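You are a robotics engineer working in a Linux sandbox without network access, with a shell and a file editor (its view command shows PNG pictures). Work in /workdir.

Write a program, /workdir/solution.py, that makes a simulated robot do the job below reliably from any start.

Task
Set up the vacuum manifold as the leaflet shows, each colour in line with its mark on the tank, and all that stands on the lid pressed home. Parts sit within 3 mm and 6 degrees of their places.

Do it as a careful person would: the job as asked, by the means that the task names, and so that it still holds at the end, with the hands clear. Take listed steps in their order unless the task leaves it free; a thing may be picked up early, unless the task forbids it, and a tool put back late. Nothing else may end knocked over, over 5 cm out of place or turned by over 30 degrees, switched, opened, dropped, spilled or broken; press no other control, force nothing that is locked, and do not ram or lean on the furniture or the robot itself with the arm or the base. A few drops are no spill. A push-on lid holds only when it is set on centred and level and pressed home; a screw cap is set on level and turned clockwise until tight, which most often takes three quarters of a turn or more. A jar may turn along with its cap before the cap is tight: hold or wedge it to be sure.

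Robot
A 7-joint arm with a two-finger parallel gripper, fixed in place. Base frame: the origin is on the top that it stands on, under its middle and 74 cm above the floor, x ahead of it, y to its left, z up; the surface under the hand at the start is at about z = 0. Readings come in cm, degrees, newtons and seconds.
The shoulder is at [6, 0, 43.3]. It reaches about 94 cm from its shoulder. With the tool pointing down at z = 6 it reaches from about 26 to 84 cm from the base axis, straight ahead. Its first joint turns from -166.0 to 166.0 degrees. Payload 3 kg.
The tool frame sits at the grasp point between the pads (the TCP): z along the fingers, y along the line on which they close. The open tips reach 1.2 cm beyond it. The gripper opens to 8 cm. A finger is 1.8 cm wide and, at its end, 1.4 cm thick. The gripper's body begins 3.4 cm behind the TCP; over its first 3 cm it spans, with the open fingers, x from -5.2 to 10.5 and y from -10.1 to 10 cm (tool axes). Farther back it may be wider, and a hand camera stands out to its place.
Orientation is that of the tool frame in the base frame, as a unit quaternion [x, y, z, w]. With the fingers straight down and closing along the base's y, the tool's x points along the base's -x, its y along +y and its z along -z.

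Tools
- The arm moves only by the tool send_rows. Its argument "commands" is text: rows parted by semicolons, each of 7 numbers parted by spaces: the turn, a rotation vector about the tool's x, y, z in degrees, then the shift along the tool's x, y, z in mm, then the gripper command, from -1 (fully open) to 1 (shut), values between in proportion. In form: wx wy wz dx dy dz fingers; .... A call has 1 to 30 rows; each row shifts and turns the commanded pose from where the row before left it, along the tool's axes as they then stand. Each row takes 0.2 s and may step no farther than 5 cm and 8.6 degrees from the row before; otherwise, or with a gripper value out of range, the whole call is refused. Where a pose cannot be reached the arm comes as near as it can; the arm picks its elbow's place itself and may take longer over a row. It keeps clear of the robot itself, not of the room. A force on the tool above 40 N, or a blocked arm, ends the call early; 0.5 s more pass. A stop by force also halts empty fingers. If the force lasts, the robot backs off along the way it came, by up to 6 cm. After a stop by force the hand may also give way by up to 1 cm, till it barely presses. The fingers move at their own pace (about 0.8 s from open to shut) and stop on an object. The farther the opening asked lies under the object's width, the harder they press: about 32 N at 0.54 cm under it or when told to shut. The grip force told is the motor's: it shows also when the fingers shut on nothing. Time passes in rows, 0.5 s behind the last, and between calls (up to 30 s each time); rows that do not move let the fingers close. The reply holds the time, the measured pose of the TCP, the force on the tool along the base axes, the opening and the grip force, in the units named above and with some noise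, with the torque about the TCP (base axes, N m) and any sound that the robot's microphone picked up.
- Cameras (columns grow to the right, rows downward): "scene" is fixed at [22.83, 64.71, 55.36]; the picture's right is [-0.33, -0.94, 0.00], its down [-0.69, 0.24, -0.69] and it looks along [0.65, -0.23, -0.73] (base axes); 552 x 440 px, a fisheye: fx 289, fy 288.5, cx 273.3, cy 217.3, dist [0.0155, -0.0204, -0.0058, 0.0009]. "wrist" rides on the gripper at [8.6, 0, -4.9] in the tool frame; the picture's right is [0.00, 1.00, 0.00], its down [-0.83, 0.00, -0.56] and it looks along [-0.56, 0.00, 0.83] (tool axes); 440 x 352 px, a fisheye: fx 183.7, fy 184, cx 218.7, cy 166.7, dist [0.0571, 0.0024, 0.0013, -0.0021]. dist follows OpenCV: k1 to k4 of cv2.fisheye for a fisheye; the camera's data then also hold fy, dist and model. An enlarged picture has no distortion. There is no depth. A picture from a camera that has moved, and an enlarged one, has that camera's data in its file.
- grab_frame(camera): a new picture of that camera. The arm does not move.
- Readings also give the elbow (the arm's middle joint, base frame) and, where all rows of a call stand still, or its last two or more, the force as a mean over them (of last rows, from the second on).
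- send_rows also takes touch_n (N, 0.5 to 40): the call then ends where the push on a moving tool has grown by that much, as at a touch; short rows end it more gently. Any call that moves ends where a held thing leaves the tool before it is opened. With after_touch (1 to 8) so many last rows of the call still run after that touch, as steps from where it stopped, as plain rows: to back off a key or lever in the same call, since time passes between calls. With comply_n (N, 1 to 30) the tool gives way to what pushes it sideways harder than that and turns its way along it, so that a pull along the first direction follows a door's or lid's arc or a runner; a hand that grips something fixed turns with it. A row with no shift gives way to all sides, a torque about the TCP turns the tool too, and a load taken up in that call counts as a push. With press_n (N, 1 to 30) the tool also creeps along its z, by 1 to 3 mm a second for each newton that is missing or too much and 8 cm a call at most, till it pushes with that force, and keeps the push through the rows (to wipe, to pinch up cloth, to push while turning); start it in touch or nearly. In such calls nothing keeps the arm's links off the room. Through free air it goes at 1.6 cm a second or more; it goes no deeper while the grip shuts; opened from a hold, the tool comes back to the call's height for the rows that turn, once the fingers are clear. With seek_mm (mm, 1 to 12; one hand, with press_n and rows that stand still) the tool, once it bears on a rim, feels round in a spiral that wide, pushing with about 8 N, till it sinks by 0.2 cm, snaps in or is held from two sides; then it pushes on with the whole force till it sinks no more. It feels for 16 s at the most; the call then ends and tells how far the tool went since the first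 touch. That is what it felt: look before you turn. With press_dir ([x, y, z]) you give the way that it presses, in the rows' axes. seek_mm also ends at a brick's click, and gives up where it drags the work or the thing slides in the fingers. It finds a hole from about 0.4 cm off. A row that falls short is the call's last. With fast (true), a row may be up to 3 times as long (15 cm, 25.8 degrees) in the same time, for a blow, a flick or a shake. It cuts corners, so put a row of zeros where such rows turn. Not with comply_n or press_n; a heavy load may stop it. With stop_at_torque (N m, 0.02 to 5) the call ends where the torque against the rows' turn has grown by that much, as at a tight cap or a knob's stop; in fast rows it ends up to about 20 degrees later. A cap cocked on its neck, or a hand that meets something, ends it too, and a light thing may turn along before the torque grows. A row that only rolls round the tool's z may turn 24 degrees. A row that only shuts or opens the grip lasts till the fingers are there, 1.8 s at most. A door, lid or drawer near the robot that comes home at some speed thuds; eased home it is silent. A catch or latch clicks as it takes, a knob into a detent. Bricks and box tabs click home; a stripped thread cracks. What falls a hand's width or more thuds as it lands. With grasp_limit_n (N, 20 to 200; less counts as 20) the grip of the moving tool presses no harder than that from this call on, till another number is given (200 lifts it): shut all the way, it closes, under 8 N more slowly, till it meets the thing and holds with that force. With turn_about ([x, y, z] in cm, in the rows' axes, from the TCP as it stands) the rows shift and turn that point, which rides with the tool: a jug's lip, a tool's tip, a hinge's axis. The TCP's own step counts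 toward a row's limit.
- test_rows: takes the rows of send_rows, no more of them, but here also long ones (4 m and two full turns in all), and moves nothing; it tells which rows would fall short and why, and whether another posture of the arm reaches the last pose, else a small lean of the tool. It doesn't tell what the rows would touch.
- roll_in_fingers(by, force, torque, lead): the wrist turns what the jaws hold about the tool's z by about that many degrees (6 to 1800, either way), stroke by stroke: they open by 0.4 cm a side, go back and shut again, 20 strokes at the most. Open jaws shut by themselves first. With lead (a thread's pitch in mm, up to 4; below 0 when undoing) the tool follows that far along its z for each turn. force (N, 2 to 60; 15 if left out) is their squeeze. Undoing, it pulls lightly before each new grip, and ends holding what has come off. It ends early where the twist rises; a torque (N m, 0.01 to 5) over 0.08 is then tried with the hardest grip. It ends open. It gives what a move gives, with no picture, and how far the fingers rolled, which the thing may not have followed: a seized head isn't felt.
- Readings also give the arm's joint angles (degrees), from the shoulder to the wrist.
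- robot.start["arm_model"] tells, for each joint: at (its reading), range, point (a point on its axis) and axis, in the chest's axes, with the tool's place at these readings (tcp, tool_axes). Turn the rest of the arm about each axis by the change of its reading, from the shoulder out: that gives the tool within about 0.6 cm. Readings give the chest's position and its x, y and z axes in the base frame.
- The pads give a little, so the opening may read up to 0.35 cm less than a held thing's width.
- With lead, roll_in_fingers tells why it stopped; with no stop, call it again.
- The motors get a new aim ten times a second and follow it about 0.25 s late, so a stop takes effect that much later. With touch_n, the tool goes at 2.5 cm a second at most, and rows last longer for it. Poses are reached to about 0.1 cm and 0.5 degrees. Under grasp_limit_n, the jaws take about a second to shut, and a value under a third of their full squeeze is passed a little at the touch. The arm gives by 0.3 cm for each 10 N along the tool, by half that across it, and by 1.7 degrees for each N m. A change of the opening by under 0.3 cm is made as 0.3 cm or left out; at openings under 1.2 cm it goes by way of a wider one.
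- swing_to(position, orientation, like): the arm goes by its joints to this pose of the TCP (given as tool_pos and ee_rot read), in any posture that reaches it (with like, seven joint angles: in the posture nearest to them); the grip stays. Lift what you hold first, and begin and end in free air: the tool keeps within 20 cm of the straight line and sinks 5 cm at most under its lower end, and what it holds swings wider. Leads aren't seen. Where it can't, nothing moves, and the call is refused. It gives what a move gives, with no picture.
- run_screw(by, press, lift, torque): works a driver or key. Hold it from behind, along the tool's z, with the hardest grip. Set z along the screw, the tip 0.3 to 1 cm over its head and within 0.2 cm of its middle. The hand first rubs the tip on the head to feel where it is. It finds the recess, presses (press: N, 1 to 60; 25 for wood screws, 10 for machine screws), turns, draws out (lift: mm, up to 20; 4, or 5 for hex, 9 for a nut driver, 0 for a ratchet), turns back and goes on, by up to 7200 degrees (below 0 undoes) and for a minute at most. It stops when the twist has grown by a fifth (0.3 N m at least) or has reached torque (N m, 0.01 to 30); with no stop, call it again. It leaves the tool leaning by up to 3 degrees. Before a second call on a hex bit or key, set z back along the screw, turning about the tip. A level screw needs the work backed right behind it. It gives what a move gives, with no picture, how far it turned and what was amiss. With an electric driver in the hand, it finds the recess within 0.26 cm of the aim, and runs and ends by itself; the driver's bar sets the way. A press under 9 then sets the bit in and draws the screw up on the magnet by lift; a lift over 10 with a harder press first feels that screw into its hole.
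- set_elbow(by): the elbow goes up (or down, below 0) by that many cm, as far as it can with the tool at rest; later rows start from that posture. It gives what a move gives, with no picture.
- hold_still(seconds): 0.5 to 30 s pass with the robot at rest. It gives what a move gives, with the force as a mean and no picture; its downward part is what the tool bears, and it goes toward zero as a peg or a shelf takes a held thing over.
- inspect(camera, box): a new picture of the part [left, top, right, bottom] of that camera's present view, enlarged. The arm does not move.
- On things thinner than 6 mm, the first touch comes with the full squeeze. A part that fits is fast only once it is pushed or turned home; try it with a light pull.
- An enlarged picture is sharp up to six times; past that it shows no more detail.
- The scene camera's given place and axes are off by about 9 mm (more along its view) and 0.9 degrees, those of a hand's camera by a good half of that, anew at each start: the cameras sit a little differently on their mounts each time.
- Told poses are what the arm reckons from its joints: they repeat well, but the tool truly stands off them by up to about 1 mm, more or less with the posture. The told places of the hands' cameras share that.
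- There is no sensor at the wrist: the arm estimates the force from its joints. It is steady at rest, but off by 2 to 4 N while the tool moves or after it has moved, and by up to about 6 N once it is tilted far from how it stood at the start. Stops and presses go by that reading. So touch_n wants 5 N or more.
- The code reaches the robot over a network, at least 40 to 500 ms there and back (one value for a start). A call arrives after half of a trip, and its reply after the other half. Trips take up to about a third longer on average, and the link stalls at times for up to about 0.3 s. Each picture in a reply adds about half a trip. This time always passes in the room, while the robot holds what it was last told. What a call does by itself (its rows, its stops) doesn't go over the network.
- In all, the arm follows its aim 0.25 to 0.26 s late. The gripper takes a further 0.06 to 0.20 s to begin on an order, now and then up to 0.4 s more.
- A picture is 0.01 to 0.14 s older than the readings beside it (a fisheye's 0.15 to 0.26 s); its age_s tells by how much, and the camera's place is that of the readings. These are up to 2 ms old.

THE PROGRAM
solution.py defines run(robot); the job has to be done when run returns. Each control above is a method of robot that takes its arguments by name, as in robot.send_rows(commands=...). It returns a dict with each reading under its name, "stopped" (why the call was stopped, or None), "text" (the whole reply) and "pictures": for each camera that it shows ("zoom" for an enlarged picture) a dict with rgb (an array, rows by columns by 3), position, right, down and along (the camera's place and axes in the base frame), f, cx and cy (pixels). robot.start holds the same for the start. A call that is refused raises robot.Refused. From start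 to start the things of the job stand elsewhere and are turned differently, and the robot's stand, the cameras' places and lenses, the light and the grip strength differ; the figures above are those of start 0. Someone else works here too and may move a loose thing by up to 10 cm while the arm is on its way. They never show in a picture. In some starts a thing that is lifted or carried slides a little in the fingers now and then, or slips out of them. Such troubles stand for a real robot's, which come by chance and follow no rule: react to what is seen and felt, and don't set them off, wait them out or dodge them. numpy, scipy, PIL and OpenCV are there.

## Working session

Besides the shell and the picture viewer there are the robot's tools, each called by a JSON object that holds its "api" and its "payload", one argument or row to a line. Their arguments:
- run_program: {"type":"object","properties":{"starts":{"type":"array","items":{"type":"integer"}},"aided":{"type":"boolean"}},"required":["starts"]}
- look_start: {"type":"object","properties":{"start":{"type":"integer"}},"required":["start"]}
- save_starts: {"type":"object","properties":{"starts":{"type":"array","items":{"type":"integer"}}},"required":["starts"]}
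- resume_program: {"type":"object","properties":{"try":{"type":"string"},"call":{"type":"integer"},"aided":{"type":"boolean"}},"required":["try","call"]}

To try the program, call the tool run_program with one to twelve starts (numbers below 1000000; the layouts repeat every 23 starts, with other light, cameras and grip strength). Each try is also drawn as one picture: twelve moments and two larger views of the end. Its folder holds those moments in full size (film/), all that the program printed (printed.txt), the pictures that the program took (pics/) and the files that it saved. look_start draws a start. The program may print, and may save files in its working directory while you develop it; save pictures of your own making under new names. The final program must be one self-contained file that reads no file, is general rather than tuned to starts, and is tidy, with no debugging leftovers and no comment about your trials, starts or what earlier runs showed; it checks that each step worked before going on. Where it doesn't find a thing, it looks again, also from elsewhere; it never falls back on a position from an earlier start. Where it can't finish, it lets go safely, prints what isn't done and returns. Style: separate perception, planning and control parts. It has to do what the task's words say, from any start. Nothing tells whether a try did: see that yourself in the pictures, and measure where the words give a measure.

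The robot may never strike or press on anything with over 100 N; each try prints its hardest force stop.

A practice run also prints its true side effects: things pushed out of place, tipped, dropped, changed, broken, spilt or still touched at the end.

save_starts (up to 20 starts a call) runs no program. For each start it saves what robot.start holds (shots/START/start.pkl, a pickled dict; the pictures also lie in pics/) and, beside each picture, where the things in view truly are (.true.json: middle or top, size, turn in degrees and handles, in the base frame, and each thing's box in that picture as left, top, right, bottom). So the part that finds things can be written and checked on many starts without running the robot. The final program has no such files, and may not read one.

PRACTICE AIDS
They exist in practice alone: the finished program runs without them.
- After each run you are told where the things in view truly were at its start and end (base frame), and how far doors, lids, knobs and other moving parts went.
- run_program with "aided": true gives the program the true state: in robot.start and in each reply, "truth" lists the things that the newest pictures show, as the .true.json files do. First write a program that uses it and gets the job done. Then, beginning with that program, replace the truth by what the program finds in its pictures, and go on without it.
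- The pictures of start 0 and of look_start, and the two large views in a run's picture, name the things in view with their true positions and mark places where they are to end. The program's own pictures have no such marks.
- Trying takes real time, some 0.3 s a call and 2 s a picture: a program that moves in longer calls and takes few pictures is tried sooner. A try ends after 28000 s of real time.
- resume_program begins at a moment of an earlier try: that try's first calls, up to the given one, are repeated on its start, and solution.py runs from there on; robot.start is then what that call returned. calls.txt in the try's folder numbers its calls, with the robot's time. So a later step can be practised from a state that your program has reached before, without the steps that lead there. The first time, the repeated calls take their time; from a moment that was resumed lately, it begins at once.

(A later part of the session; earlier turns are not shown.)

```bash
cd /workdir; cat src/f_job.py
```

```text
# ======================================================================================
# Looking round: where to put the camera, and what its pictures say of the bench
# ======================================================================================

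SLIDES = np.arange(-0.14, 1.7, 0.07)  # how far a held thing may have slid down


class Lookout:
    """Finds the things on the bench and keeps their places up to date."""

    def __init__(self, pilot, eye, bench):
        self.pilot, self.arm, self.eye, self.bench = pilot, pilot.arm, eye, bench
        self.tank_from_above = None  # the tank's pose as it was measured with the hand empty
        self.looks = None  # where the camera saw the held part when its seat was last known

    def overviews(self, near):
        """Brings the camera high over a place, then elsewhere, but never far from the tank."""
        radius, azimuth = to_polar(near)[:2]
        middle = azimuth if self.bench.tank.pose is None else to_polar(self.bench.tank.pose)[1]
        middle = np.clip(middle, -70, 70)
        first = np.clip(radius, 46, 66), np.clip(azimuth - middle, -22, 22)
        for reach, turn in (first, (52, 22), (52, -22), (42, 0), (66, 0)):
            self.pilot.go_to(from_polar(reach, middle + turn, 40, 0, -20))
            yield

    def candidates(self, thing, near, base=0.0):
        """Places where a flat thing seems to stand, each with an enlarged picture of it."""
        family = self.bench.family(thing.root())
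        for _ in self.overviews(near):
            picture, hiding = self.eye.wide(), self.bench.blocks(family)
            for pose, fit in self.eye.search(picture, thing.outline, thing.level, hiding,
                                             np.r_[picture.told[:2, 3], base], 50, 6):
                taken = [other.pose for other in self.bench.things
                         if other.holder is None and other.pose is not None and other not in family]
                if fit.support < 0.3 or any(np.linalg.norm((pose - other)[:2, 3]) < 7
                                            for other in taken):
                    continue
                closer = self.eye.zoom(thing.corners(pose))
                pose, fit = self.eye.fit([closer], thing.outline, pose, hiding + thing.blocks(pose),
                                         [2, 2, 0.3, 0.02, 0.02, 5], 0.6)
                if fit.support > 0.55 and (thing.kind is None or abs(pose[2, 3] - base) < 0.6):
                    yield pose, closer
        raise Stuck(f"the {thing.name} is nowhere to be seen")

    def survey(self):
        """Finds all the things afresh."""
        bench = self.bench
        bench.forget()
        self.arm.follow(way_round_mast(self.arm.aim, self.arm.elbow)
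                        or [at_height(self.arm.aim, 40)])
        for pose, _ in self.candidates(bench.tank, self.arm.aim):
            bench.tank.put(at_height(pose, 0))
            if self.study_tank():
                break
        self.tank_from_above = bench.tank.pose
        for thing in (bench.lid, bench.carrier):
            thing.put(at_height(next(self.candidates(thing, bench.tank.pose))[0], 0))
        plans = dict(TRAY_PLANS)
        for pose, closer in self.candidates(make_tray(), bench.tank.pose):
            self.read_tray(at_height(pose, 0), closer, plans)
            if not plans:
                break
        bench.note_border()

    def study_tank(self):
        """Calibrates the camera on the tank's rim and reads which way round its marks run."""
        tank, pictures = self.bench.tank, []
        azimuth = to_polar(tank.pose)[1]
        lengthwise = azimuth + wrapped(2 * (yaw_of(tank.pose) - azimuth)) / 2
        for turn, back in ((0, 0), (-70, 5), (70, 5)):
            hand = hand_pose([*tank.pose[:2, 3], HIGHWAY], lengthwise + turn) @ shift(x=back)
            if reachable(hand):
                self.pilot.go_to(hand)
                pictures.append(self.eye.zoom(tank.corners()))
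        if not self.eye.calibrate(pictures, tank):
            return False
        patch = np.array([[x, -4.0, MARK_HEIGHT + z] for x in (-0.6, 0, 0.6) for z in (-0.2, 0.2)])
        for pose, picture in itertools.product((tank.pose, tank.pose @ shift(yaw=180)), pictures):
            camera = self.eye.camera(picture)
            if (invert(pose) @ camera)[1, 3] < -8 and all(
                    colour_shares(picture, camera, apply(pose @ shift(x), patch))[colour] > 0.4
                    for colour, x in STATIONS.items()):
                tank.put(pose)
                return True
        return False

    def read_colours(self, picture, kind, poses):
        """The colours of four parts that stand at the poses, and how plainly they show."""
        camera, shares = self.eye.camera(picture), []
        for pose in poses:
            x, y, _ = apply(invert(pose), camera[:3, 3])
            x, y = np.array([x, y]) * kind.width / 2 / np.hypot(x, y)
            band = [[x, y, z] for z in np.linspace(*COLOURED_BANDS[kind], 8)]
            shares.append(colour_shares(picture, camera, apply(pose, band)))
        totals = sorted((sum(share[colour] for share, colour in zip(shares, order)), order)
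                        for order in itertools.permutations(HUES))
        return totals[-1][1], totals[-1][0] - totals[-2][0]

    def read_tray(self, pose, picture, plans):
        """Tells by its parts which tray this is and which way round, and notes them."""
        for name, turned in itertools.product(plans, (pose, pose @ shift(yaw=180))):
            tray, parts, plainness = make_tray(), [], []
            tray.name = name
            tray.put(turned)
            for kind, seats in plans[name].items():
                colours = [None] * len(seats)
                if kind in COLOURED_BANDS:
                    colours, plain = self.read_colours(picture, kind, [turned @ s for s in seats])
                    plainness.append(plain)
                for seat, colour in zip(seats, colours):
                    parts.append(make_part(kind, colour))
                    parts[-1].holder, parts[-1].seat = tray, seat
            if min(plainness) < 0.5:
                continue
            self.bench.things += [tray, *parts]
            turned, fit = self.eye.fit([picture], self.bench.outline(tray), turned,
                                       self.bench.blocks(), [0.3, 0.3, 0.08, 0.01, 0.01, 1], 0.2)
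            if fit.support > 0.55:
                tray.put(turned)
                del plans[name]
                return
            del self.bench.things[-1 - len(parts):]

    def look_from_sides(self, points, heading):
        """Two slanting pictures of some points, from the right and the left of a heading."""
        pictures = []
        for side in (-90, 90):
            self.pilot.go_to(overhead(points.mean(0), heading + side, 10))
            pictures.append(self.eye.zoom(points))
        return pictures

    def find(self, thing, seats):
        """Finds a lost thing again: first in such of the seats as are near, then anywhere."""
        last = thing.holder, thing.seat
        for holder, seat in seats:
            if holder is None or np.linalg.norm((holder.pose @ seat - thing.pose)[:2, 3]) > 12:
                continue
            region = Block(holder.pose @ seat @ shift(z=3), [6 if thing.small else 12, 6, 3])
            pictures = self.look_from_sides(region.corners(), yaw_of(self.bench.tank.pose))
            if thing.small:
                with contextlib.suppress(Lost):
                    self.locate(holder.landmark(), pictures, 0.8)
            thing.holder, thing.seat, thing.toppled = holder, seat, False
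            if self.stands_right(thing, pictures):
                return
            thing.holder, thing.seat = last
        if thing.small:
            self.find_fallen(thing)
        else:
            self.find_moved(thing)

    def find_moved(self, thing):
        """Searches the table for something large, along with all that it bears."""
        bench, root = self.bench, thing.root()
        root.put(at_height(shift(*root.pose[:3, 3], yaw_of(root.pose)), 0))
        mark = bench.lid if bench.lid.holder is root else root
        before = mark.pose
        pose, _ = next(self.candidates(mark, before, before[2, 3]))
        if mark.kind is None and abs(wrapped(yaw_of(pose) - yaw_of(before))) > 90:
            pose = pose @ shift(yaw=180)
        mark.seen_at(at_height(pose, before[2, 3]))

    def find_fallen(self, part):
        """Searches the table and the trays round the place where a small part was lost."""
        near, others = part.pose, self.bench.blocks([part])
        for _ in self.overviews(near):
            guesses = []
            for offset in ((0, 0), *itertools.product((-13, 13), repeat=2)):
                centre = near[:2, 3] + offset
                picture = self.eye.zoom_at([*centre, 0], 11)
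                for posture, top in itertools.product(postures(part), (0, TRAY_TOP)):
                    guesses += self.eye.search(picture, *posture, others, np.r_[centre, top], 11, 3)
            tried = []
            for pose, fit in sorted(guesses, key=lambda guess: -guess[1].score):
                place = pose[:2, 3]
                if fit.score < 18 or any(np.linalg.norm(place - old) < 1 for old in tried):
                    continue
                tried.append(place)
                if len(tried) <= 4 and self.confirm(part, pose):
                    return
        raise Stuck(f"the {part.name} has fallen and is nowhere to be seen")

    def confirm(self, part, frame):
        """Looks from two sides at where a part seems to be; notes how it rests, if it is there."""
        size = part.kind.height / 2
        region = Block(raised(frame, size), [size, 1.5, size + 1])
        pose = self.eye.fit_fallen(self.look_from_sides(region.corners(), yaw_of(frame)),
                                   part, frame)
        if pose is not None:
            part.put(pose)
            part.toppled = bool(tilt_of(pose) > 25)
            lowest = part.resting_frame()[2, 3]
            for top in (0, TRAY_TOP):
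                if abs(lowest - top) < 0.45:
                    part.put(raised(pose, top - lowest))
        return pose is not None

    def locate(self, thing, pictures, reach):
        """Notes where a large thing stands now; tells how far from where it was thought to be."""
        root = thing.root()
        root.put(at_height(root.pose, 0))
        spread = [1, 1, 0.08 if len(pictures) == 1 else 0.02, 0.01, 0.01, 3]
        pose, fit = self.eye.fit(pictures, self.bench.outline(thing), thing.pose,
                                 self.bench.blocks(), spread, reach)
        if fit.support < 0.42 or fit.count < 30:
            if len(pictures) == 1:
                raise Lost(thing)
            return self.locate(thing, pictures[1:], 2 * reach)
        moved = np.abs(thing.corners(pose) - thing.corners()).max()
        thing.seen_at(pose)
        return moved

    def see_held(self, thing, seat, slides=SLIDES, tilts=(0,)):
        """Where a picture shows a held thing in the tool frame; it may have slid off its seat."""
        hand, outline, others = self.arm.pose, close_outline(thing), self.bench.blocks()
        turns = range(-30, 31) if thing.kind is LID else [0]
        poses = [hand @ nudge([0, 0, 0, 0, tilt, 0]) @ seat @ shift(0, 0, -by, turn)
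                 for by, tilt, turn in itertools.product(slides, tilts, turns)]
        corners = thing.corners(hand @ seat)
        picture = self.eye.zoom(np.r_[corners, corners - [0, 0, SLIDES[-1]]])
        picture.riders = self.eye.hand_blocks()
        pose = self.eye.sweep(picture, outline.rims(), poses, others + picture.riders, 0.055)
        tilt, reach = (3, 0.2) if thing.small else (1, 0.35)
        fitted, fit = self.eye.fit([picture], outline, pose, others + thing.blocks(pose),
                                   [0.05, 0.04, 0.2, 0.3, tilt, 1], reach, hand)
        return invert(hand) @ (fitted if fit.support > 0.33 else pose)

    def note_grip(self, part):
        self.looks = self.see_held(part, part.seat, [0])

    def locate_held(self, thing, in_doubt=False):
        """Notes how a thing has slid and tilted between the fingers.

        A small part is placed more exactly by its grip than by a picture of it, so only the
        change in its looks counts, and only if it has plainly slid or is in doubt.
        """
        if not thing.small:
            thing.seat = self.see_held(thing, thing.seat)
            return
        looks = self.see_held(thing, self.looks, tilts=range(-10, 11, 2) if in_doubt else [0])
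        change = step_between(np.eye(4), looks @ invert(self.looks)) * [1, 0, 1, 0, 1, 0]
        if in_doubt or change[2] > 0.13:
            thing.seat, self.looks = nudge(change) @ thing.seat, looks

    def beside_tank(self, hand):
        """A pose on the highway, and two under it from which the load hides little of the tank."""
        tank, options = self.bench.tank, []
        rim = apply(tank.pose, tank.outline.rows[:, 0])
        for x, y, turn, z in itertools.product((0, -8, 8), (-16, -20, -24), range(-60, 61, 20),
                                               (HIGHWAY, 22)):
            aside = tank.pose @ shift(x, y, 0, turn) @ invert(tank.pose)
            views = [at_height(aside @ hand, height) for height in (HIGHWAY, z, z - 4)]
            if all(map(reachable, views)):
                shown = min(self.eye.would_show(view, rim) for view in views[1:])
                options.append((shown + 0.01 * (y + z - abs(x)) - 0.004 * abs(turn), views))
        if not options:
            raise Stuck("the camera cannot be brought beside the tank")
        return max(options, key=lambda option: option[0])[1]

    def prefer_view_from_above(self):
        """Goes back to the better measure of the tank if it has not moved since."""
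        tank = self.bench.tank
        if np.abs(tank.corners(self.tank_from_above) - tank.corners()).max() < 0.35:
            tank.put(self.tank_from_above)

    def stands_right(self, thing, pictures):
        """Whether the pictures show a thing on its seat, all the way down and level."""
        rise, lean = (0.15, 1.2) if thing.kind is LID else (0.5, 5.0)
        pose, fit = self.eye.fit(pictures, thing.outline, thing.pose, self.bench.blocks(),
                                 [0.25, 0.25, 0.3, 1.5, 1.5, 2], 0.5)
        off = step_between(thing.pose, pose)
        return (fit.support > 0.42 and fit.count > 24 * len(pictures) and np.hypot(*off[:2]) < 0.6
                and off[2] < rise and np.hypot(*off[3:5]) < lean)

    def is_seated(self, thing):
        """Looks at a thing that has just been set down, and from two sides if in doubt."""
        return self.stands_right(thing, [self.eye.zoom(thing.corners())]) or self.stands_right(
            thing, self.look_from_sides(thing.corners(), yaw_of(self.bench.tank.pose)))

    def read_turn(self, thing):
        """Notes from above which way the lever or the needle of a part on the lid points."""
< truncated lines 282-312 >
...(*bench.parts(VIAL, colour), carrier, shift(x, 0, CARRIER_FLOOR))
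              for colour, x in STATIONS.items()]
    steps.append(Step(lid, tank, shift(z=TANK_RIM - LID.entry)))
    steps.append(Step(*bench.parts(GAUGE), lid, shift(z=SOCKET_TOP - GAUGE.entry)))
    steps += [Step(stopper, lid, shift(x, 0, PORT_TOP - STOPPER.entry))
              for stopper, x in zip(bench.parts(STOPPER), END_PORTS)]
    steps += [Step(*bench.parts(TAP, colour), lid, shift(x, 0, PORT_TOP - TAP.entry))
              for colour, x in STATIONS.items()]
    steps += [Step(*bench.parts(CARTRIDGE, colour), *bench.parts(TAP, colour),
                   shift(z=TAP.height - CARTRIDGE.entry)) for colour in STATIONS]
    return steps


class Job:
    """Takes each thing, puts it in its place and checks that it sits as it should."""

    def __init__(self, robot):
        self.arm, self.bench = Arm(robot), Bench()
        self.eye, self.planner = Eye(robot, self.arm, self.bench), Planner(self.bench)
        self.pilot = Pilot(self.arm, self.planner)
        self.lookout = Lookout(self.pilot, self.eye, self.bench)
        self.origin, self.way_back = (None, None), []
        self.snaps_due = 0
        self.missed = False

    def choose_grasp(self, thing, target):
        """A grasp that brings a thing to the target; if there is none, the thing is moved."""
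        for _ in range(4):
            if grasp := self.planner.grasp(thing, target):
                return grasp
            if thing.kind is CARRIER:
                self.haul(thing)
            elif thing.toppled:
                self.lay_out(thing, target)
            else:
                break
        raise Stuck(f"there is no free way to the {thing.name}")

    def take(self, thing, grasp):
        """Grips a thing and lifts it."""
        arm, kind, planned = self.arm, thing.kind, thing.pose
        high = sum(pose[2, 3] > grasp.way_in[-1][2, 3] + 5.5 for pose in grasp.way_in)
        arm.set_fingers(grasp.opening)
        self.pilot.go_to(*grasp.way_in[:high])
        picture, landmark = self.eye.zoom_at(planned[:3, 3] + [0, 0, 2], 6), thing.landmark()
        if landmark and self.lookout.locate(landmark, [picture], 0.6) > 1.0:
            raise Trouble(f"the {thing.name} has been moved")
        moved = thing.pose @ invert(planned)
        if not (arm.follow([moved @ pose for pose in grasp.way_in[high - 1:]], 0.5, touch=8)
                and arm.grip(kind.width, grasp.opening - OPENING_TO_TAKE)):
            arm.open_to(grasp.opening)
            if thing.toppled:
                self.planner.barred.append(grasp.way_in[-1])
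            raise Lost(thing)
        self.origin = thing.holder, thing.seat
        thing.put(thing.pose, arm)
        thing.seat[1, 3] = 0.0
        if thing.small and not thing.toppled:
            self.lookout.note_grip(thing)
        self.way_back = [moved @ pose for pose in grasp.way_out[::-1]] + [arm.pose]
        arm.follow(self.way_back[-2::-1], stride=3.0, ease_in=True)

    def put_back(self, thing):
        """Takes the held thing back the way it came, and lets go of it there."""
        self.pilot.go_to(self.way_back[0])
        self.arm.follow(self.way_back, stride=0.3, touch=8)
        thing.holder, thing.seat = self.origin
        self.arm.open_to(self.arm.opening + OPENING_TO_TAKE)

    def lay_out(self, part, target):
        """Moves a part that lies awkwardly to an open place, and looks how it lies there."""
        arm, (grasp, end) = self.arm, self.planner.relay(part, target)
        self.take(part, grasp)
        self.pilot.go_to(at_height(end, HIGHWAY), raised(end, 2))
        arm.follow([end], stride=0.3, touch=7, rest=2)
        part.put(part.pose)
        arm.open_to(arm.opening + OPENING_TO_LEAVE)
        arm.follow([raised(arm.aim, 7)], stride=1.5, ease_in=True)
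        self.lookout.find_fallen(part)

    def haul(self, carrier):
        """Draws a carrier that stands too far off nearer, by its near end."""
        arm, (start, end) = self.arm, self.planner.haul(carrier)
        arm.set_fingers(8.0)
        self.pilot.go_to(at_height(start, HIGHWAY), raised(start, 6))
        if self.lookout.locate(carrier, [self.eye.zoom(carrier.corners())], 0.6) > 0.6:
            raise Trouble("the carrier has been moved")
        try:
            if not arm.follow([start], 0.5, touch=8) or not arm.grip(CARRIER_WIDTH):
                raise Trouble("the fingers did not get hold of the carrier's end")
            arm.follow([raised(start, 0.2), raised(end, 0.2), end], 0.5, touch=12)
            carrier.put(at_height(arm.pose @ invert(start) @ carrier.pose, 0))
        finally:
            arm.open_to(8.0)

    def bring_to_tank(self, thing, seat):
        """Looks at the tank past the held thing, then brings that over its seat in the tank."""
        tank, lookout = self.bench.tank, self.lookout
        before = tank.pose
        high, first, second = lookout.beside_tank(before @ seat @ invert(thing.seat))
        self.pilot.go_to(high, first)
        pictures = [self.eye.zoom(tank.corners())]
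        lookout.locate(tank, pictures, 0.8)
        lookout.locate_held(thing)
        self.arm.follow([tank.pose @ invert(before) @ second], rest=3)
        lookout.locate(tank, pictures + [self.eye.zoom(tank.corners())], 0.25)
        if not self.missed:
            lookout.prefer_view_from_above()
        home = tank.pose @ seat @ invert(thing.seat)
        self.arm.follow([at_height(home, 21), raised(home, thing.kind.entry + 1.8)], rest=3)
        lookout.locate_held(thing)

    def bring_to_seat(self, part, holder, seat):
        """Brings the held part over its seat, looking at both from above and from close by."""
        def home():
            return holder.pose @ seat @ invert(part.seat)

        landmark, before = holder.landmark(), holder.pose
        region = Block(raised(before @ seat, part.kind.entry), [7, 7, 1])
        view = max(views_for(home()), key=lambda view: self.eye.would_show(view, region.skin(2.0)))
        self.pilot.go_to(view)
        pictures = [self.eye.zoom(region.corners())]
        self.lookout.locate(landmark, pictures, 0.8)
        if not part.toppled:
            self.lookout.locate_held(part, self.missed)
        self.arm.follow([holder.pose @ invert(before) @ view, at_height(home(), HIGHWAY),
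                         raised(home(), part.kind.entry + 1.2)], rest=3)
        self.lookout.locate(landmark, pictures + [self.eye.zoom(region.corners())], 0.25)
        if not part.toppled:
            self.lookout.locate_held(part)

    def lower(self, thing, home):
        """Lowers the held thing gently into its seat, if need be by feel; True if it went in."""
        arm, kind = self.arm, thing.kind
        along_pads = shift(yaw=heading_of(home))[:3, 0]
        for probe in PROBES if thing.small else PROBES[:1]:
            above = shift(*probe * along_pads) @ raised(home, kind.entry + 0.4)
            arm.follow([above], stride=1.0, rest=1)
            arm.aim = above
            arm.follow([at_height(above, home[2, 3] - max(0.4, 0.05 * kind.push))],
                       stride=0.2 if kind.entry < 2 else 0.5, touch=kind.push)
            if kind.slack < (arm.pose - home)[2, 3] < kind.entry - 0.25:
                arm.press(kind.push + 3, 5)
            short = (arm.pose - home)[2, 3]
            passed_by = kind.snaps and short < -0.3
            snapped = kind.snaps and arm.snaps >= self.snaps_due
            if snapped or short < kind.slack + 0.1 and not passed_by:
                return True
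            arm.follow([above], stride=1.0)
        return False

    def let_go(self, kind):
        self.arm.open_to(kind.width + OPENING_TO_LEAVE)
        self.arm.follow([raised(self.arm.aim, 7)], ease_in=True, rest=2)

    def put(self, thing, holder, seat):
        """Sets the held thing into a seat and lets go. A round push fit is pressed home."""
        seat = invert(holder.pose) @ self.planner.place(thing, holder.pose @ seat)
        if thing.small:
            self.bring_to_seat(thing, holder, seat)
        else:
            self.bring_to_tank(thing, seat)
        home = holder.pose @ seat @ invert(thing.seat)
        if not self.lower(thing, home):
            self.arm.follow([at_height(self.arm.aim, home[2, 3] + thing.kind.entry + 1.5)], 1.0)
            self.missed = True
            raise Trouble(f"the {thing.name} did not go in")
        if thing.kind.snaps and thing.kind not in POINTERS and holder.kind:
            self.arm.press_home(self.snaps_due)
        thing.holder, thing.seat, thing.toppled = holder, seat, False
        self.let_go(thing.kind)

    def hover(self, thing, height, opening, turn=0.0):
        """Brings the upright hand over a part on the lid; tells its pose at that height."""
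        in_thing = self.planner.upright(thing, height, opening, turn)
        self.arm.set_fingers(opening)
        self.pilot.go_to(at_height(thing.pose @ in_thing, HIGHWAY))
        self.lookout.locate(self.bench.lid, [self.eye.zoom_at(thing.pose[:3, 3], 7)], 0.8)
        hand = thing.pose @ in_thing
        self.arm.follow([at_height(hand, HIGHWAY), raised(hand, 2.5)], rest=1)
        return hand

    def press_on(self, thing):
        """Presses a part home with the tips of the shut fingers."""
        hand = self.hover(thing, thing.kind.height + FINGER_TIP, 0.0)
        if self.arm.follow([raised(hand, -0.6)], stride=0.3, touch=7):
            raise Lost(thing)
        self.arm.press_home(self.snaps_due)
        self.arm.follow([raised(self.arm.aim, 5)], ease_in=True)

    def twist(self, thing, angle):
        """Turns a seated part about its axis, stroke by stroke."""
        arm, kind, strokes = self.arm, thing.kind, int(np.ceil(abs(angle) / 36))
        opening = kind.width + OPENING_TO_LEAVE
        hand = self.hover(thing, kind.grip, opening, angle / strokes)
        for _ in range(strokes):
            if not arm.follow([hand], stride=0.5, touch=8):
                raise Trouble(f"the hand touched something on its way to the {thing.name}")
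            try:
                if not arm.grip(kind.width):
                    raise Trouble(f"the fingers did not get hold of the {thing.name}")
                arm.follow([arm.aim @ shift(yaw=-angle / strokes)], rest=2)
            finally:
                arm.open_to(opening)
        thing.seat = thing.seat @ shift(yaw=angle)
        arm.follow([raised(arm.aim, 5)], ease_in=True)

    def settle(self, thing, seat):
        """Sees to it that a seated part points the right way, and that all parts are fast."""
        for twists_left in (3, 2, 1, 0) if thing.kind in POINTERS else ():
            self.lookout.read_turn(thing)
            angle = wrapped(yaw_of(seat) - yaw_of(thing.seat))
            if abs(angle) < (3 if twists_left else 6):
                break
            if not twists_left:
                raise Stuck(f"the {thing.name} does not turn to its place")
            self.twist(thing, angle)
        topmost = [part for part in self.bench.family(self.bench.lid)[1:]
                   if self.bench.family(part) == [part]]
        for part in sorted(topmost, key=lambda part: part is not thing):
            if self.arm.snaps < self.snaps_due:
                self.press_on(part)
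        if self.arm.snaps < self.snaps_due:
            if not self.lookout.is_seated(thing):
                raise Lost(thing)
            print(f"The {thing.name} is pressed into its seat, but was not heard to snap.")

    def move(self, thing, holder, seat):
        if thing.holder is not self.arm:
            self.take(thing, self.choose_grasp(thing, holder.pose @ seat))
        self.put(thing, holder, seat)

    def carry_out(self, thing, holder, seat):
        """Does one step of the leaflet, and goes on from where it stands after each trouble.

        A part that has toppled is first stood up in its tray, if the hand has room for that.
        """
        self.snaps_due = self.arm.snaps + thing.kind.snaps
        self.arm.knocks, self.missed = 0, False
        home, sits_wrong, by_tray = (thing.holder, thing.seat), False, False
        seats, lost = [(holder, seat), home], []
        for _ in range(ATTEMPTS):
            try:
                if thing.holder is self.arm and not thing.small and (lost or self.missed):
                    self.put_back(thing)
                while lost:
                    self.lookout.find(lost[-1], seats * (lost[-1] is thing))
                    if lost.pop() is thing and thing.holder is home[0]:
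                        seats = seats[:1]
                if thing.toppled and thing.holder is None:
                    by_tray = bool(self.planner.spots(thing, home[0].pose @ home[1]))
                if thing.toppled and by_tray:
                    self.move(thing, *home)
                if sits_wrong or thing.holder is not holder:
                    sits_wrong = False
                    self.move(thing, holder, seat)
                sits_wrong = not thing.kind.snaps and not self.lookout.is_seated(thing)
                if sits_wrong:
                    raise Trouble(f"the {thing.name} does not sit right")
                return self.settle(thing, seat)
            except Trouble as trouble:
                print(f"Trying again, because {trouble}.")
                if isinstance(trouble, Dropped) and thing.holder is self.arm:
                    thing.put(thing.pose)
                    lost.append(thing)
                elif isinstance(trouble, Lost):
                    lost += [thing] * (trouble.thing is thing.holder) + [trouble.thing]
        raise Stuck(f"the {thing.name} could not be put in its place")

    def survey(self):
        for _ in range(3):
            try:
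                return self.lookout.survey()
            except Trouble as trouble:
                print(f"Looking again, because {trouble}.")
        raise Stuck("the bench could not be surveyed")

    def withdraw(self):
        """Gives up whatever the hand still holds, and takes the hand clear of the work."""
        for thing in self.bench.held():
            self.put_back(thing)
        self.pilot.go_to(at_height(self.arm.aim, 34))

    def run(self):
        """Does the job as far as it can be done, and says what is left."""
        problems, left = (Stuck, Trouble, self.arm.robot.Refused), None
        try:
            self.survey()
            left = leaflet_steps(self.bench)
            while left:
                self.carry_out(*left[0])
                left.pop(0)
            print("The manifold is set up.")
        except problems as problem:
            names = "all parts" if left is None else ", ".join(step.thing.name for step in left)
            print(f"Stopped, because {problem}. Not in place: {names}.")
        try:
            self.withdraw()
        except problems as problem:
            print(f"The hand is not clear of the work, because {problem}.")


def run(robot):
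    Job(robot).run()
```

```bash
cd /workdir; cat src/d_plan.py
```

```text
# ======================================================================================
# Planning
# ======================================================================================

HIGHWAY, SWING_HEIGHT = 27.0, 36.0
EASY_RADII = (40.0, 64.0)
CARRIER_REACH = 80.5
OPENING_TO_TAKE, OPENING_TO_LEAVE = 1.2, 0.55
# Where a small part feels for its seat: along the pads, where they don't centre it.
PROBES = (0.0, 0.17, -0.17, 0.34, -0.34)


def joints_for(hand):
    """The joint angles for a pose with the elbow straight above the reach, or None."""
    twists = np.radians(np.arange(JOINT_RANGES[6, 0], JOINT_RANGES[6, 1], 1.0))
    fingers = hand[:3, 2]
    offsets = np.outer(np.sin(twists), hand[:3, 1]) - np.outer(np.cos(twists), hand[:3, 0])
    x, y, z = (hand[:3, 3] - HAND_LENGTH * fingers - WRIST_OFFSET * offsets
               - [*SHOULDER, SHOULDER_HEIGHT]).T
    upper, lower = np.hypot(ARM_LENGTHS, ELBOW_OFFSET)
    kinks = np.arctan2(ELBOW_OFFSET, ARM_LENGTHS)
    bend = np.arccos(np.clip((x * x + y * y + z * z - upper ** 2 - lower ** 2)
                             / (2 * upper * lower), -1, 1))
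    azimuth, elbow = np.arctan2(y, x), bend + kinks.sum()
    shoulder = (np.arctan2(np.hypot(x, y), z) - kinks[0]
                - np.arctan2(lower * np.sin(bend), upper + lower * np.cos(bend)))
    pitch = shoulder + elbow
    forearm = np.c_[np.sin(pitch) * np.cos(azimuth), np.sin(pitch) * np.sin(azimuth), np.cos(pitch)]
    across, hinge = np.c_[-np.sin(azimuth), np.cos(azimuth), 0 * x], np.cross(offsets, fingers)
    roll = np.arctan2((np.cross(across, hinge) * forearm).sum(1), (across * hinge).sum(1))
    wrist = np.arctan2((forearm * offsets).sum(1), forearm @ fingers)
    joints = np.degrees(np.c_[azimuth, shoulder, 0 * x, elbow, roll, wrist, twists])
    square = np.diff(np.sign((forearm * hinge).sum(1)), append=np.nan)
    joints = joints[(np.abs(square) > 0)
                    & ((joints > JOINT_RANGES[:, 0]) & (joints < JOINT_RANGES[:, 1])).all(1)]
    return joints[np.abs(joints[:, 4]).argmin()] if len(joints) else None


def reachable(hand):
    return joints_for(hand) is not None


def hand_skin(opening, load=()):
    """Points on the surface of the hand and of its load's blocks, in the tool frame."""
    return np.concatenate([block.skin(1.0) for block in HAND_BODY]
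                          + [block.skin(0.4) for block in finger_blocks(opening)]
                          + [block.skin(0.7) for block in load])


def clearance(points, obstacles):
    """The least distance of the points from the obstacles and the table, up to 2 cm."""
    points = np.asfortranarray(points)
    low, high = points.min(0), points.max(0)
    least = min(2.0, low[2])
    for block in obstacles:
        centre = block.pose[:3, 3]
        if np.linalg.norm(centre - np.clip(centre, low, high)) < np.linalg.norm(block.half) + least:
            least = min(least, block.distance(points).min())
    return least


def route(start, goal):
    """Poses from a high pose to where the arm has room to turn, and from there to the goal."""
    stops = [to_polar(pose) for pose in (start, start, goal, goal)]
    if np.abs(stops[0] - stops[3])[[1, 3, 4]].max() < 15:
        stops[1:3] = [stops[0]] * 2
    else:
        for stop in stops[1:3]:
            stop[0] = np.clip(stop[0], *EASY_RADII)
    legs = []
    for first, second in itertools.pairwise(stops):
        count = int(np.ceil(np.linalg.norm((second - first) / [4, 3.5, 4, 8, 8]) - 0.01))
        legs.append([from_polar(*stop) for stop in np.linspace(first, second, count + 1)[1:]])
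    return legs[0], (legs[1] + legs[2])[:-1] + [goal]


def way_round_mast(hand, elbow):
    """If the arm lies behind the stand's mast: poses that fold it up and bring it round."""
    start = to_polar(hand)
    if start[1] < 100 or elbow[0] > -10:
        return []
    stops = [start, (55, 172, 50, 90, 0), (12, 175, 90, 45, 75), (12, 70, 90, 0, 75),
             (46, 70, 50, 0, 0)]
    return [from_polar(*stop) for first, second in itertools.pairwise(stops)
            for stop in np.linspace(first, second, 16)[1:]]


def straightened(poses):
    """The poses without those that lie on the straight way between their neighbours."""
    kept = poses[:1]
    for pose, after in itertools.pairwise(poses[1:]):
        part, whole = step_between(kept[-1], pose), step_between(kept[-1], after)
        share = np.clip(part @ whole / (whole @ whole + 1e-12), 0, 1)
        if np.linalg.norm(part - share * whole) > 0.01:
            kept.append(pose)
    return kept + poses[-1:]


def overhang(points):
    """How far the points reach in under the plate of the robot's stand."""
    x, y, z = apply(invert(STAND_PLATE.pose), points).T
    depth = np.minimum(STAND_PLATE.half[0] - np.abs(x), STAND_PLATE.half[1] - np.abs(y)) + 0.7
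    return depth[z < 0].max(initial=0.0)


def way_up(hand, skin, obstacles, first_rise):
    """Poses up to the highway, sidestepping what hangs over the hand or what it holds."""
    start = raised(hand, first_rise)
    if not reachable(start):
        return None
    frontier = [(0, 0, (0, 0, 0, 0), [start], clearance(apply(start, skin), obstacles))]
    seen = set()
    moves = [(0, 0, 1, 0), (1, 0, 0, 0), (0, 1, 0, 0), (0, -1, 0, 0), (0, 0, 0, 1),
             (0, 0, 0, -1), (-1, 0, 0, 0)]
    radius, azimuth, z, twist, lean = to_polar(start)
    rest = invert(from_polar(radius, azimuth, z, twist, lean)) @ start
    while frontier and len(seen) < 400:
        _, sidesteps, cell, poses, room = heapq.heappop(frontier)
        if cell in seen:
            continue
        seen.add(cell)
        if any(cell):
            outward, sideways, up, turn = cell
            pose = from_polar(radius + 1.5 * outward, azimuth + 86 * sideways / radius,
                              min(z + 2 * up, HIGHWAY), twist + 8 * turn, lean) @ rest
            needed, room = min(0.7, room - 0.05), clearance(apply(pose, skin), obstacles)
            if room < max(needed, 0.1) or not reachable(pose):
                continue
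            poses = poses + [pose]
        if poses[-1][2, 3] > HIGHWAY - 0.01:
            return poses
        to_go = 2 * overhang(apply(poses[-1], skin)) + 1e-6 * len(seen)
        for move in moves:
            after, cost = tuple(np.add(cell, move)), sidesteps + 1 - move[2]
            heapq.heappush(frontier, (cost + to_go - 1.5 * after[2], cost, after, poses, room))
    return None


def wrist_is_free(hand, joints, obstacles):
    """Whether the wrist keeps off the things. If nearly straight, it may lie any way round."""
    turns = joints[6] + np.arange(0, 360, 30 if abs(joints[5]) < 20 else 360)
    points = np.array([apply(hand @ shift(yaw=-turn), [WRIST_OFFSET, 0, -HAND_LENGTH])
                       for turn in turns])
    return points[:, 2].min() > WRIST_RADIUS and all(
        block in STAND or block.distance(points).min() > WRIST_RADIUS for block in obstacles)


def awkwardness(hand, heading, skin, obstacles):
    """The cost of a hand pose: askew, twisted or cramped. It is infinite where it can't be."""
    joints = joints_for(hand)
    room = 0 if joints is None else clearance(apply(hand, skin), obstacles)
    if room < 0.1 or tilt_of(hand) < 165 and not wrist_is_free(hand, joints, obstacles):
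        return np.inf
    folded = max(0.0, joints[3] - 162) + max(0.0, -10 - joints[5])
    return (0.05 * abs(wrapped(2 * heading)) + 0.02 * abs(joints[6]) + 0.05 * abs(joints[4])
            + folded + 60 * max(0.0, 0.7 - room))


def is_slanted(hand):
    """Whether the fingers are nearer to level than to pointing down."""
    return bool(tilt_of(hand) < 135)


def has_way_in(hand):
    """Whether the arm reaches the high poses by way of which the hand comes to a pose."""
    heights = (HIGHWAY, SWING_HEIGHT) if is_slanted(hand) else (HIGHWAY,)
    return all(reachable(at_height(hand, z)) for z in heights)


def views_for(hand):
    """Poses on the highway from which the camera may see where the hand is to go."""
    steps = itertools.product((0, -8, 8), (0, -8, -16)) if is_slanted(hand) else [(0, 0)]
    views = [at_height(hand @ shift(0, aside, back), HIGHWAY) for aside, back in steps]
    return views[:1] + [view for view in views[1:] if has_way_in(view)]


def lowest_grip(lean):
    """The height of the TCP over a level top at which the leaning fingers just clear it."""
    return np.abs(shift(yaw=lean)[0, :2]) @ [FINGER_TIP, 0.9] + 0.2


def grips(thing):
    """The leans at which a thing can be held, each with its headings and the TCP's place."""
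    kind = thing.kind
    if not thing.toppled:
        headings = range(0, 360, 180 if kind is CARRIER else 15)
        return [(lean, headings, [0, 0, kind.grip + abs(lean) * kind.lean_rise])
                for lean in range(-40, 29, 4)]
    resting, options = invert(thing.resting_frame()) @ thing.pose, []
    heights = kind.height - 0.4, kind.height / 1.5
    for lean, along in itertools.product(range(-100, 101, 5), heights):
        from_plumb = tilt_of(resting) - abs(lean)
        rise = lowest_grip(from_plumb) - apply(resting, [0, 0, along])[2]
        if abs(from_plumb) < 50 and along > 2.0 + (kind is TAP):
            options.append((lean, [180 * (lean < 0)], [-1.05 * max(rise, 0), 0, along]))
    return options


def loose_grips(part):
    """Grips from above, at any angle, that do for moving a toppled part aside.

    Each has its cost, the hand in the part's resting frame, an opening that clears the part
    wherever its lever is, and the hand to let go with. By then the pads may have turned the
    part; one that stood on its head is tipped, so that it falls on its side.
    """
    kind, resting = part.kind, invert(part.resting_frame()) @ part.pose
    on_head = bool(tilt_of(resting) > 140)
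    turned = [block for yaw in range(0, 360, 90) for block in part.blocks(resting @ shift(yaw=yaw))]
    body = np.concatenate([[resting[:3, 3]], *(block.skin(0.4) for block in turned)])
    for along, heading, lean in itertools.product((1.0, kind.height / 2, kind.height - 0.4),
                                                  range(0, 360, 15), range(-30, 31, 15)):
        x, y, z = apply(resting, [0, 0, along])
        point, askew = [x, y, max(z + 0.3, lowest_grip(lean))], wrapped(2 * heading) / 2
        hand = hand_pose(point, heading, lean)
        inside = apply(invert(hand), body)
        inside = inside[(np.abs(inside[:, 0]) < 1.15) & (inside[:, 2] < FINGER_TIP + 0.3)]
        opening = 2 * np.abs(inside[:, 1]).max() + OPENING_TO_TAKE
        last = hand_pose(point, heading - askew * (on_head or abs(askew) < 50), lean)
        if on_head:
            last = nudge([0, 0, kind.width / 2, 0, -45, 0]) @ last
        if opening < 8 and inside[:, 2].min() > -3:
            yield (abs(lean) + 5 * opening + abs(askew) / 4 + 3 * abs(along - kind.height / 2),
                   hand, opening, last)


# hand: the tool's pose in the thing's frame; opening: on the way in; way_in: from the
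# highway down to the grasp; way_out: from the grasp up to the highway.
Grasp = namedtuple("Grasp", "hand opening way_in way_out")


class Planner:
    """Chooses grasps, and ways to and from them, that the arm reaches and that are free."""

    def __init__(self, bench):
        self.bench = bench
        self.barred = []  # poses at which the hand has failed to take a toppled part

    def way_out(self, hand, opening):
        """Poses from wherever the hand is up to the highway, with what it holds."""
        load = [block for thing in self.bench.held() for block in thing.blocks(thing.seat)]
        return (way_up(hand, hand_skin(opening, load), self.bench.blocks(), 1.0)
                or [at_height(hand, HIGHWAY)])

    def placing(self, thing, in_thing, target, keyed):
        """What it costs to bring a thing held so to the target, and the target's best turn."""
        skin = hand_skin(thing.kind.width + OPENING_TO_LEAVE, [HAND_NECK] * is_slanted(in_thing))
        obstacles = [*self.bench.blocks(self.bench.family(thing)),
                     BEHIND_TANK.placed(self.bench.tank.pose)]
        options = []
        for heading in ([heading_of(in_thing)] if keyed else range(0, 360, 15)):
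            turned = target @ shift(yaw=heading - heading_of(in_thing))
            hand = turned @ in_thing
            if has_way_in(hand):
                options.append((awkwardness(hand, heading, skin, obstacles), turned))
        return min(options, key=lambda option: option[0], default=(np.inf, None))

    @staticmethod
    def keyings(kind):
        """A thing that can be turned on its seat may, if need be, be set down askew."""
        return (True, False) if kind in POINTERS else (kind.keyed,)

    def place(self, thing, target):
        """The target, turned so that the hand can bring the thing that it holds to it."""
        for keyed in self.keyings(thing.kind):
            cost, turned = self.placing(thing, invert(thing.seat), target, keyed)
            if cost < np.inf:
                return turned
        raise Stuck(f"the {thing.name} cannot be brought to its place")

    def round_about(self, thing):
        """What the hand has to keep off when it takes a thing."""
        return (self.bench.blocks(self.bench.family(thing))
                + [BEHIND_TANK.placed(self.bench.tank.pose)] * thing.toppled)

    def holds(self, thing, target, keyed):
        """The tool's poses in the thing's frame that suit its place and the target, best first."""
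        skin = hand_skin(thing.kind.width + OPENING_TO_TAKE, [HAND_NECK] * thing.toppled)
        others, options = self.round_about(thing), []
        for lean, headings, point in grips(thing):
            to_place = None
            for heading in headings:
                in_thing = hand_pose(point, heading, lean)
                cost = abs(lean) + awkwardness(thing.pose @ in_thing, heading, skin, others)
                if cost < np.inf and (keyed or to_place is None):
                    to_place = self.placing(thing, in_thing, target, keyed)[0]
                if cost < np.inf and to_place < np.inf:
                    options.append((cost + to_place, in_thing))
        return [in_thing for _, in_thing in sorted(options, key=lambda option: option[0])]

    def approach(self, thing, in_thing, opening):
        """The grasp with its ways in and out, or None if they are not free."""
        kind, hand, others = thing.kind, thing.pose @ in_thing, self.round_about(thing)
        if any((np.abs(step_between(old, hand)) < [1, 1, 1, 20, 20, 20]).all()
               for old in self.barred):
            return None
        way_in = way_up(hand, hand_skin(opening), others + thing.blocks(),
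                        kind.height - kind.grip + 2)
        way_out = way_in and way_up(hand, hand_skin(kind.width, thing.blocks(invert(in_thing))),
                                    others, thing.depth() + 0.8)
        return way_out and Grasp(in_thing, opening, way_in[::-1] + [hand], way_out)

    def grasp(self, thing, target):
        """The most upright grasp that takes the thing from its place to the target, or None."""
        for keyed in self.keyings(thing.kind):
            for in_thing in self.holds(thing, target, keyed)[:40]:
                if grasp := self.approach(thing, in_thing, thing.kind.width + OPENING_TO_TAKE):
                    return grasp
        return None

    def spots(self, part, target):
        """Resting frames from which a lying part can be taken to the target, best first."""
        lying = make_part(part.kind, part.colour)
        on_lever = part.kind is TAP and 100 < tilt_of(part.pose) < 140
        lying.put(at_rest(part.kind, 111 if on_lever else 90))
        lying.toppled, holds, options = True, [], []
        for lean, headings, point in grips(lying):
            in_part = hand_pose(point, *headings, lean)
            holds.append((abs(lean) + self.placing(part, in_part, target, False)[0],
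                          lying.pose @ in_part))
        skin = hand_skin(part.kind.width + OPENING_TO_TAKE, [HAND_NECK])
        holds = [hold for hold in holds if clearance(apply(hold[1], skin), []) > 0.15]
        places, others = self.bench.open_places([part])[:16], self.round_about(part)
        for (cost, hand), (rank, place), yaw in itertools.product(
                sorted(holds, key=lambda hold: hold[0])[:4], enumerate(places), range(0, 360, 30)):
            spot = shift(*place, 0, yaw)
            cost += rank + sum(awkwardness(spot @ shift(yaw=turn) @ hand, 0, skin, others)
                               for turn in (-12, 12)) / 2
            if cost < np.inf and has_way_in(spot @ hand):
                options.append((cost, spot))
        return [spot for _, spot in sorted(options, key=lambda option: option[0])]

    def relay(self, part, target):
        """A grasp of a part that lies awkwardly, and the hand's pose to lay it down better."""
        others, frame, options = self.round_about(part), part.resting_frame(), []
        for cost, hand, opening, settled in loose_grips(part):
            skin = hand_skin(opening, [HAND_NECK])
            cost += awkwardness(frame @ hand, 0, skin, others)
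            if cost < np.inf:
                options.append((cost, invert(part.pose) @ frame @ hand, opening, skin, settled))
        spots = self.spots(part, target)[:30]
        for _, in_part, opening, skin, settled in sorted(options, key=lambda option: option[0]):
            grasp = self.approach(part, in_part, opening)
            for end in (spot @ settled for spot in spots if grasp):
                if awkwardness(end, 0, skin, others) < np.inf and has_way_in(end):
                    return grasp, end
        raise Stuck(f"there is no free way to the {part.name}")

    def haul(self, carrier):
        """Poses to grip a far carrier by its near end, and to leave it within easy reach."""
        others, skin = self.bench.blocks([carrier]), hand_skin(8.0)
        body = np.concatenate([block.skin(1.0) for block in carrier.own_blocks])
        outward = shift(yaw=to_polar(carrier.pose)[1])
        moves = sorted(itertools.product(range(-2, -15, -1), range(-9, 10, 3), [0]),
                       key=np.linalg.norm)
        grips = [hand_pose([x, 0, CARRIER_TOP], heading, lean) for lean, x, heading
                 in itertools.product((0, -14, 14, -28, 28), (-9, 9, -6, 6), (0, 180))]
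        for move in moves:
            moved = shift(*apply(outward, move)) @ carrier.pose
            if to_polar(moved)[0] > CARRIER_REACH or clearance(
                    apply(raised(moved, 2), body), others) < 1.0:
                continue
            for hands in ([carrier.pose @ grip, moved @ grip] for grip in grips):
                if all(awkwardness(hand, 0, skin, others) < 15 and has_way_in(hand)
                       for hand in hands):
                    return hands
        raise Stuck("the carrier is out of reach")

    def upright(self, thing, height, opening, turn=0.0):
        """The hand on a seated thing's axis, in its frame, with room to turn by an angle."""
        def cost(heading):
            return sum(awkwardness(thing.pose @ hand_pose([0, 0, height], end), end + askew,
                                   skin, others) for end in (heading, heading + turn))

        skin, askew = hand_skin(opening), yaw_of(thing.seat)
        others = self.bench.blocks(self.bench.family(thing))
        heading = min(np.arange(0, 360, 15) - turn / 2 - askew, key=cost)
        if cost(heading) == np.inf:
            raise Stuck(f"the hand has no room over the {thing.name}")
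        return hand_pose([0, 0, height], heading)


def overhead(point, heading, back=0.0):
    """A pose on the highway, turned to about that heading, its camera so far behind a point."""
    radius, azimuth = to_polar(shift(*point))[:2]
    to_middle = shift(yaw=azimuth)[:2, 0] * np.sign(np.mean(EASY_RADII) - radius)
    for turn, by in sorted(itertools.product(range(-180, 180, 20), (0, 3, 6, 9, 12)),
                           key=lambda option: abs(option[0]) + 8 * option[1]):
        pose = hand_pose([*point[:2] + by * to_middle, HIGHWAY], heading + turn)
        if reachable(pose @ shift(x=back - CAMERA_OFFSET)):
            return pose @ shift(x=back - CAMERA_OFFSET)
    raise Trouble("the camera cannot be brought over the place")
```

```bash
cd /workdir; cat src/e_control.py; sed -n 280,314p src/f_job.py
```

```text
# ======================================================================================
# Control
# ======================================================================================

class Arm:
    """Moves the tool and the fingers, and keeps their latest readings."""

    def __init__(self, robot):
        self.robot = robot
        self.fingers = -1.0
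        self.gripped = None
        self.snaps = self.knocks = 0
        self._note(robot.start)
        self.aim = self.pose

    def _note(self, reply):
        self.pose = shift(*reply["tool_pos"])
        self.pose[:3, :3] = Rotation.from_quat(reply["ee_rot"]).as_matrix()
        self.opening, self.joints = reply["opening"], reply["joint angles"]
        self.elbow = reply["elbow"]
        self.listen(reply)

    def listen(self, reply):
        """Counts the push fits that snap home, less those that pop out again."""
        for line in reply["text"].splitlines():
            if line.startswith("heard"):
                self.snaps += line.count("snap") - line.count("pop")

    def _send(self, steps, **options):
        """Runs steps of the tool; tells why they were stopped, if they were."""
        stopped = None
        for first in range(0, len(steps), 30):
            rows = [[*step[3:], *(10 * step[:3]), self.fingers] for step in steps[first:first + 30]]
            reply = self.robot.send_rows(
                commands=";".join(" ".join(f"{x:.4f}" for x in row) for row in rows), **options)
            self._note(reply)
            stopped = reply["stopped"]
            if stopped:
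                break
        if stopped or not steps[-1].any():
            self.aim = self.pose
        self._check_grip()
        return stopped

    def _check_grip(self):
        if self.gripped and self.opening < self.gripped - 0.45:
            self.gripped = None
            raise Dropped("it slipped out of the fingers")

    def _knocked(self, why):
        """The arm has met something unforeseen; it is not sent against it time and again."""
        self.knocks += 1
        raise (Trouble if self.knocks < 3 else Stuck)(f"the arm was {why.partition(';')[0]}")

    def follow(self, poses, stride=4.5, touch=None, rest=0, ease_in=False):
        """Goes through the poses, then rests for some rows. False if it touched on the way."""
        chain = [self.aim]
        for last, pose in itertools.pairwise(straightened([self.aim, *poses])):
            whole = step_between(last, pose)
            count = int(np.ceil(max(np.linalg.norm(whole[:3]) / stride,
                                    np.linalg.norm(whole[3:]) / 8.3, 1e-3)))
            shares = np.arange(1, count + 1) / count
            if ease_in and len(chain) == 1:
                shares = np.r_[0.15 / count, 0.45 / count, shares]
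            chain += [last @ nudge(whole * share) for share in shares]
        steps, last = [step_between(*pair) for pair in itertools.pairwise(chain)], chain[-1]
        self.aim = last
        stopped = self._send(steps + [np.zeros(6)] * rest, **({"touch_n": touch} if touch else {}))
        if stopped and not touch:
            self._knocked(stopped)
        if not stopped and np.linalg.norm((last - self.pose)[:3, 3]) > 0.7:
            self.aim = self.pose
            raise Trouble("the arm fell short of its aim")
        return not stopped

    def travel(self, way, goals):
        """Goes up the way, high over the bench to the first goal, and on through the others.

        A slanted or wound-up hand crosses by the joints, since rows would lead them to their ends.
        """
        to_room, onward = route(way[-1] if way else self.aim, goals[0])
        if way or to_room:
            self.follow(way + to_room)
        if (is_slanted(self.aim) or is_slanted(goals[0])
                or abs(self.joints[2]) > 15 and not self.swing(self.aim)
                or abs(self.joints[6] - to_polar(self.aim)[3]) > 180):
            height = max(SWING_HEIGHT, goals[0][2, 3])
            self.follow([at_height(self.aim, height)])
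            if self.swing(at_height(goals[0], height)):
                onward = goals[:1]
        self.follow([*onward, *goals[1:]], rest=4)

    def swing(self, pose):
        """Goes to a pose by the joints, the elbow straight above the reach; False if it can't."""
        joints = joints_for(pose)
        if joints is None:
            return False
        try:
            reply = self.robot.swing_to(
                position=pose[:3, 3].tolist(), like=joints.tolist(),
                orientation=Rotation.from_matrix(pose[:3, :3]).as_quat().tolist())
        except self.robot.Refused:
            return False
        self._note(reply)
        self.aim = self.pose
        self._check_grip()
        if reply["stopped"]:
            self._knocked(reply["stopped"])
        return True

    def set_fingers(self, opening):
        """Has the fingers go to an opening during the next move."""
        self.gripped = None
        self.fingers = float(np.clip(1 - opening / 4, -1, 1))

    def open_to(self, opening):
        self.set_fingers(opening)
        self._send([np.zeros(6)])

    def grip(self, width, widest=0.0):
        """Shuts the fingers; True if they hold something of that width, or up to the widest."""
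        self.open_to(0)
        if width - 0.4 < self.opening < max(width, widest) + 0.25:
            self.gripped = min(self.opening, width)
        return self.gripped is not None

    def press(self, force, rows):
        """Pushes straight down; the aim slants inward because the arm yields outward."""
        way = shift(yaw=to_polar(self.aim)[1])[:3, :3] @ [-0.22, 0, -1]
        self._send([np.zeros(6)] * rows, press_n=force,
                   press_dir=(way @ self.aim[:3, :3]).tolist())

    def press_home(self, snaps):
        """Presses ever harder until so many snaps have been counted, then eases off."""
        for force in (20, 26, 30):
            self.press(force, 6)
            if self.snaps >= snaps:
                break
        self.press(2, 5)


class Pilot:
    """Takes the hand from place to place by way of the highway."""

    def __init__(self, arm, planner):
        self.arm, self.planner = arm, planner

    def go_to(self, *goals):
        """Goes up from wherever the hand is, over to a high pose, and on through others."""
        low = self.arm.aim[2, 3] < HIGHWAY - 1
        self.arm.travel(self.planner.way_out(self.arm.aim, self.arm.opening) if low else [], goals)


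    def read_turn(self, thing):
        """Notes from above which way the lever or the needle of a part on the lid points."""
        lid, pointer = self.bench.lid, POINTERS[thing.kind]
        self.pilot.go_to(overhead(thing.pose[:3, 3] - 2.5 * lid.pose[:3, 1],
                                  heading_of(self.arm.aim)))
        self.locate(lid, [self.eye.zoom_at(thing.pose[:3, 3], 6)], 0.7)
        picture = self.eye.zoom(thing.corners())
        around = Outline().join(self.bench.outline(lid), invert(thing.seat))
        pose, _ = self.eye.fit([picture], around, thing.pose, self.bench.blocks(),
                               [0.2, 0.2, 0.05, 0.01, 0.01, 0.01], 0.15)
        body = thing.blocks(pose)[:1]
        turned = [pose @ shift(yaw=turn) for turn in range(0, 360, 2)]
        pose = self.eye.sweep(picture, pointer, turned, body, 0.04)
        pose, fit = self.eye.fit([picture], pointer, pose, body,
                                 [0.04, 0.04, 0.03, 0.01, 0.01, 3], 0.06)
        if fit.support < 0.4:
            raise Lost(thing)
        thing.seat = thing.seat @ shift(yaw=yaw_of(invert(thing.pose) @ pose))


# ======================================================================================
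# The job
# ======================================================================================

ATTEMPTS = 8
Step = namedtuple("Step", "thing holder seat")


def leaflet_steps(bench):
    """What goes where, in the leaflet's order."""
    tank, carrier, lid = bench.tank, bench.carrier, bench.lid
    steps = [Step(carrier, tank, shift(z=TANK_FLOOR))]
    steps += [Step(*bench.parts(VIAL, colour), carrier, shift(x, 0, CARRIER_FLOOR))
              for colour, x in STATIONS.items()]
    steps.append(Step(lid, tank, shift(z=TANK_RIM - LID.entry)))
```

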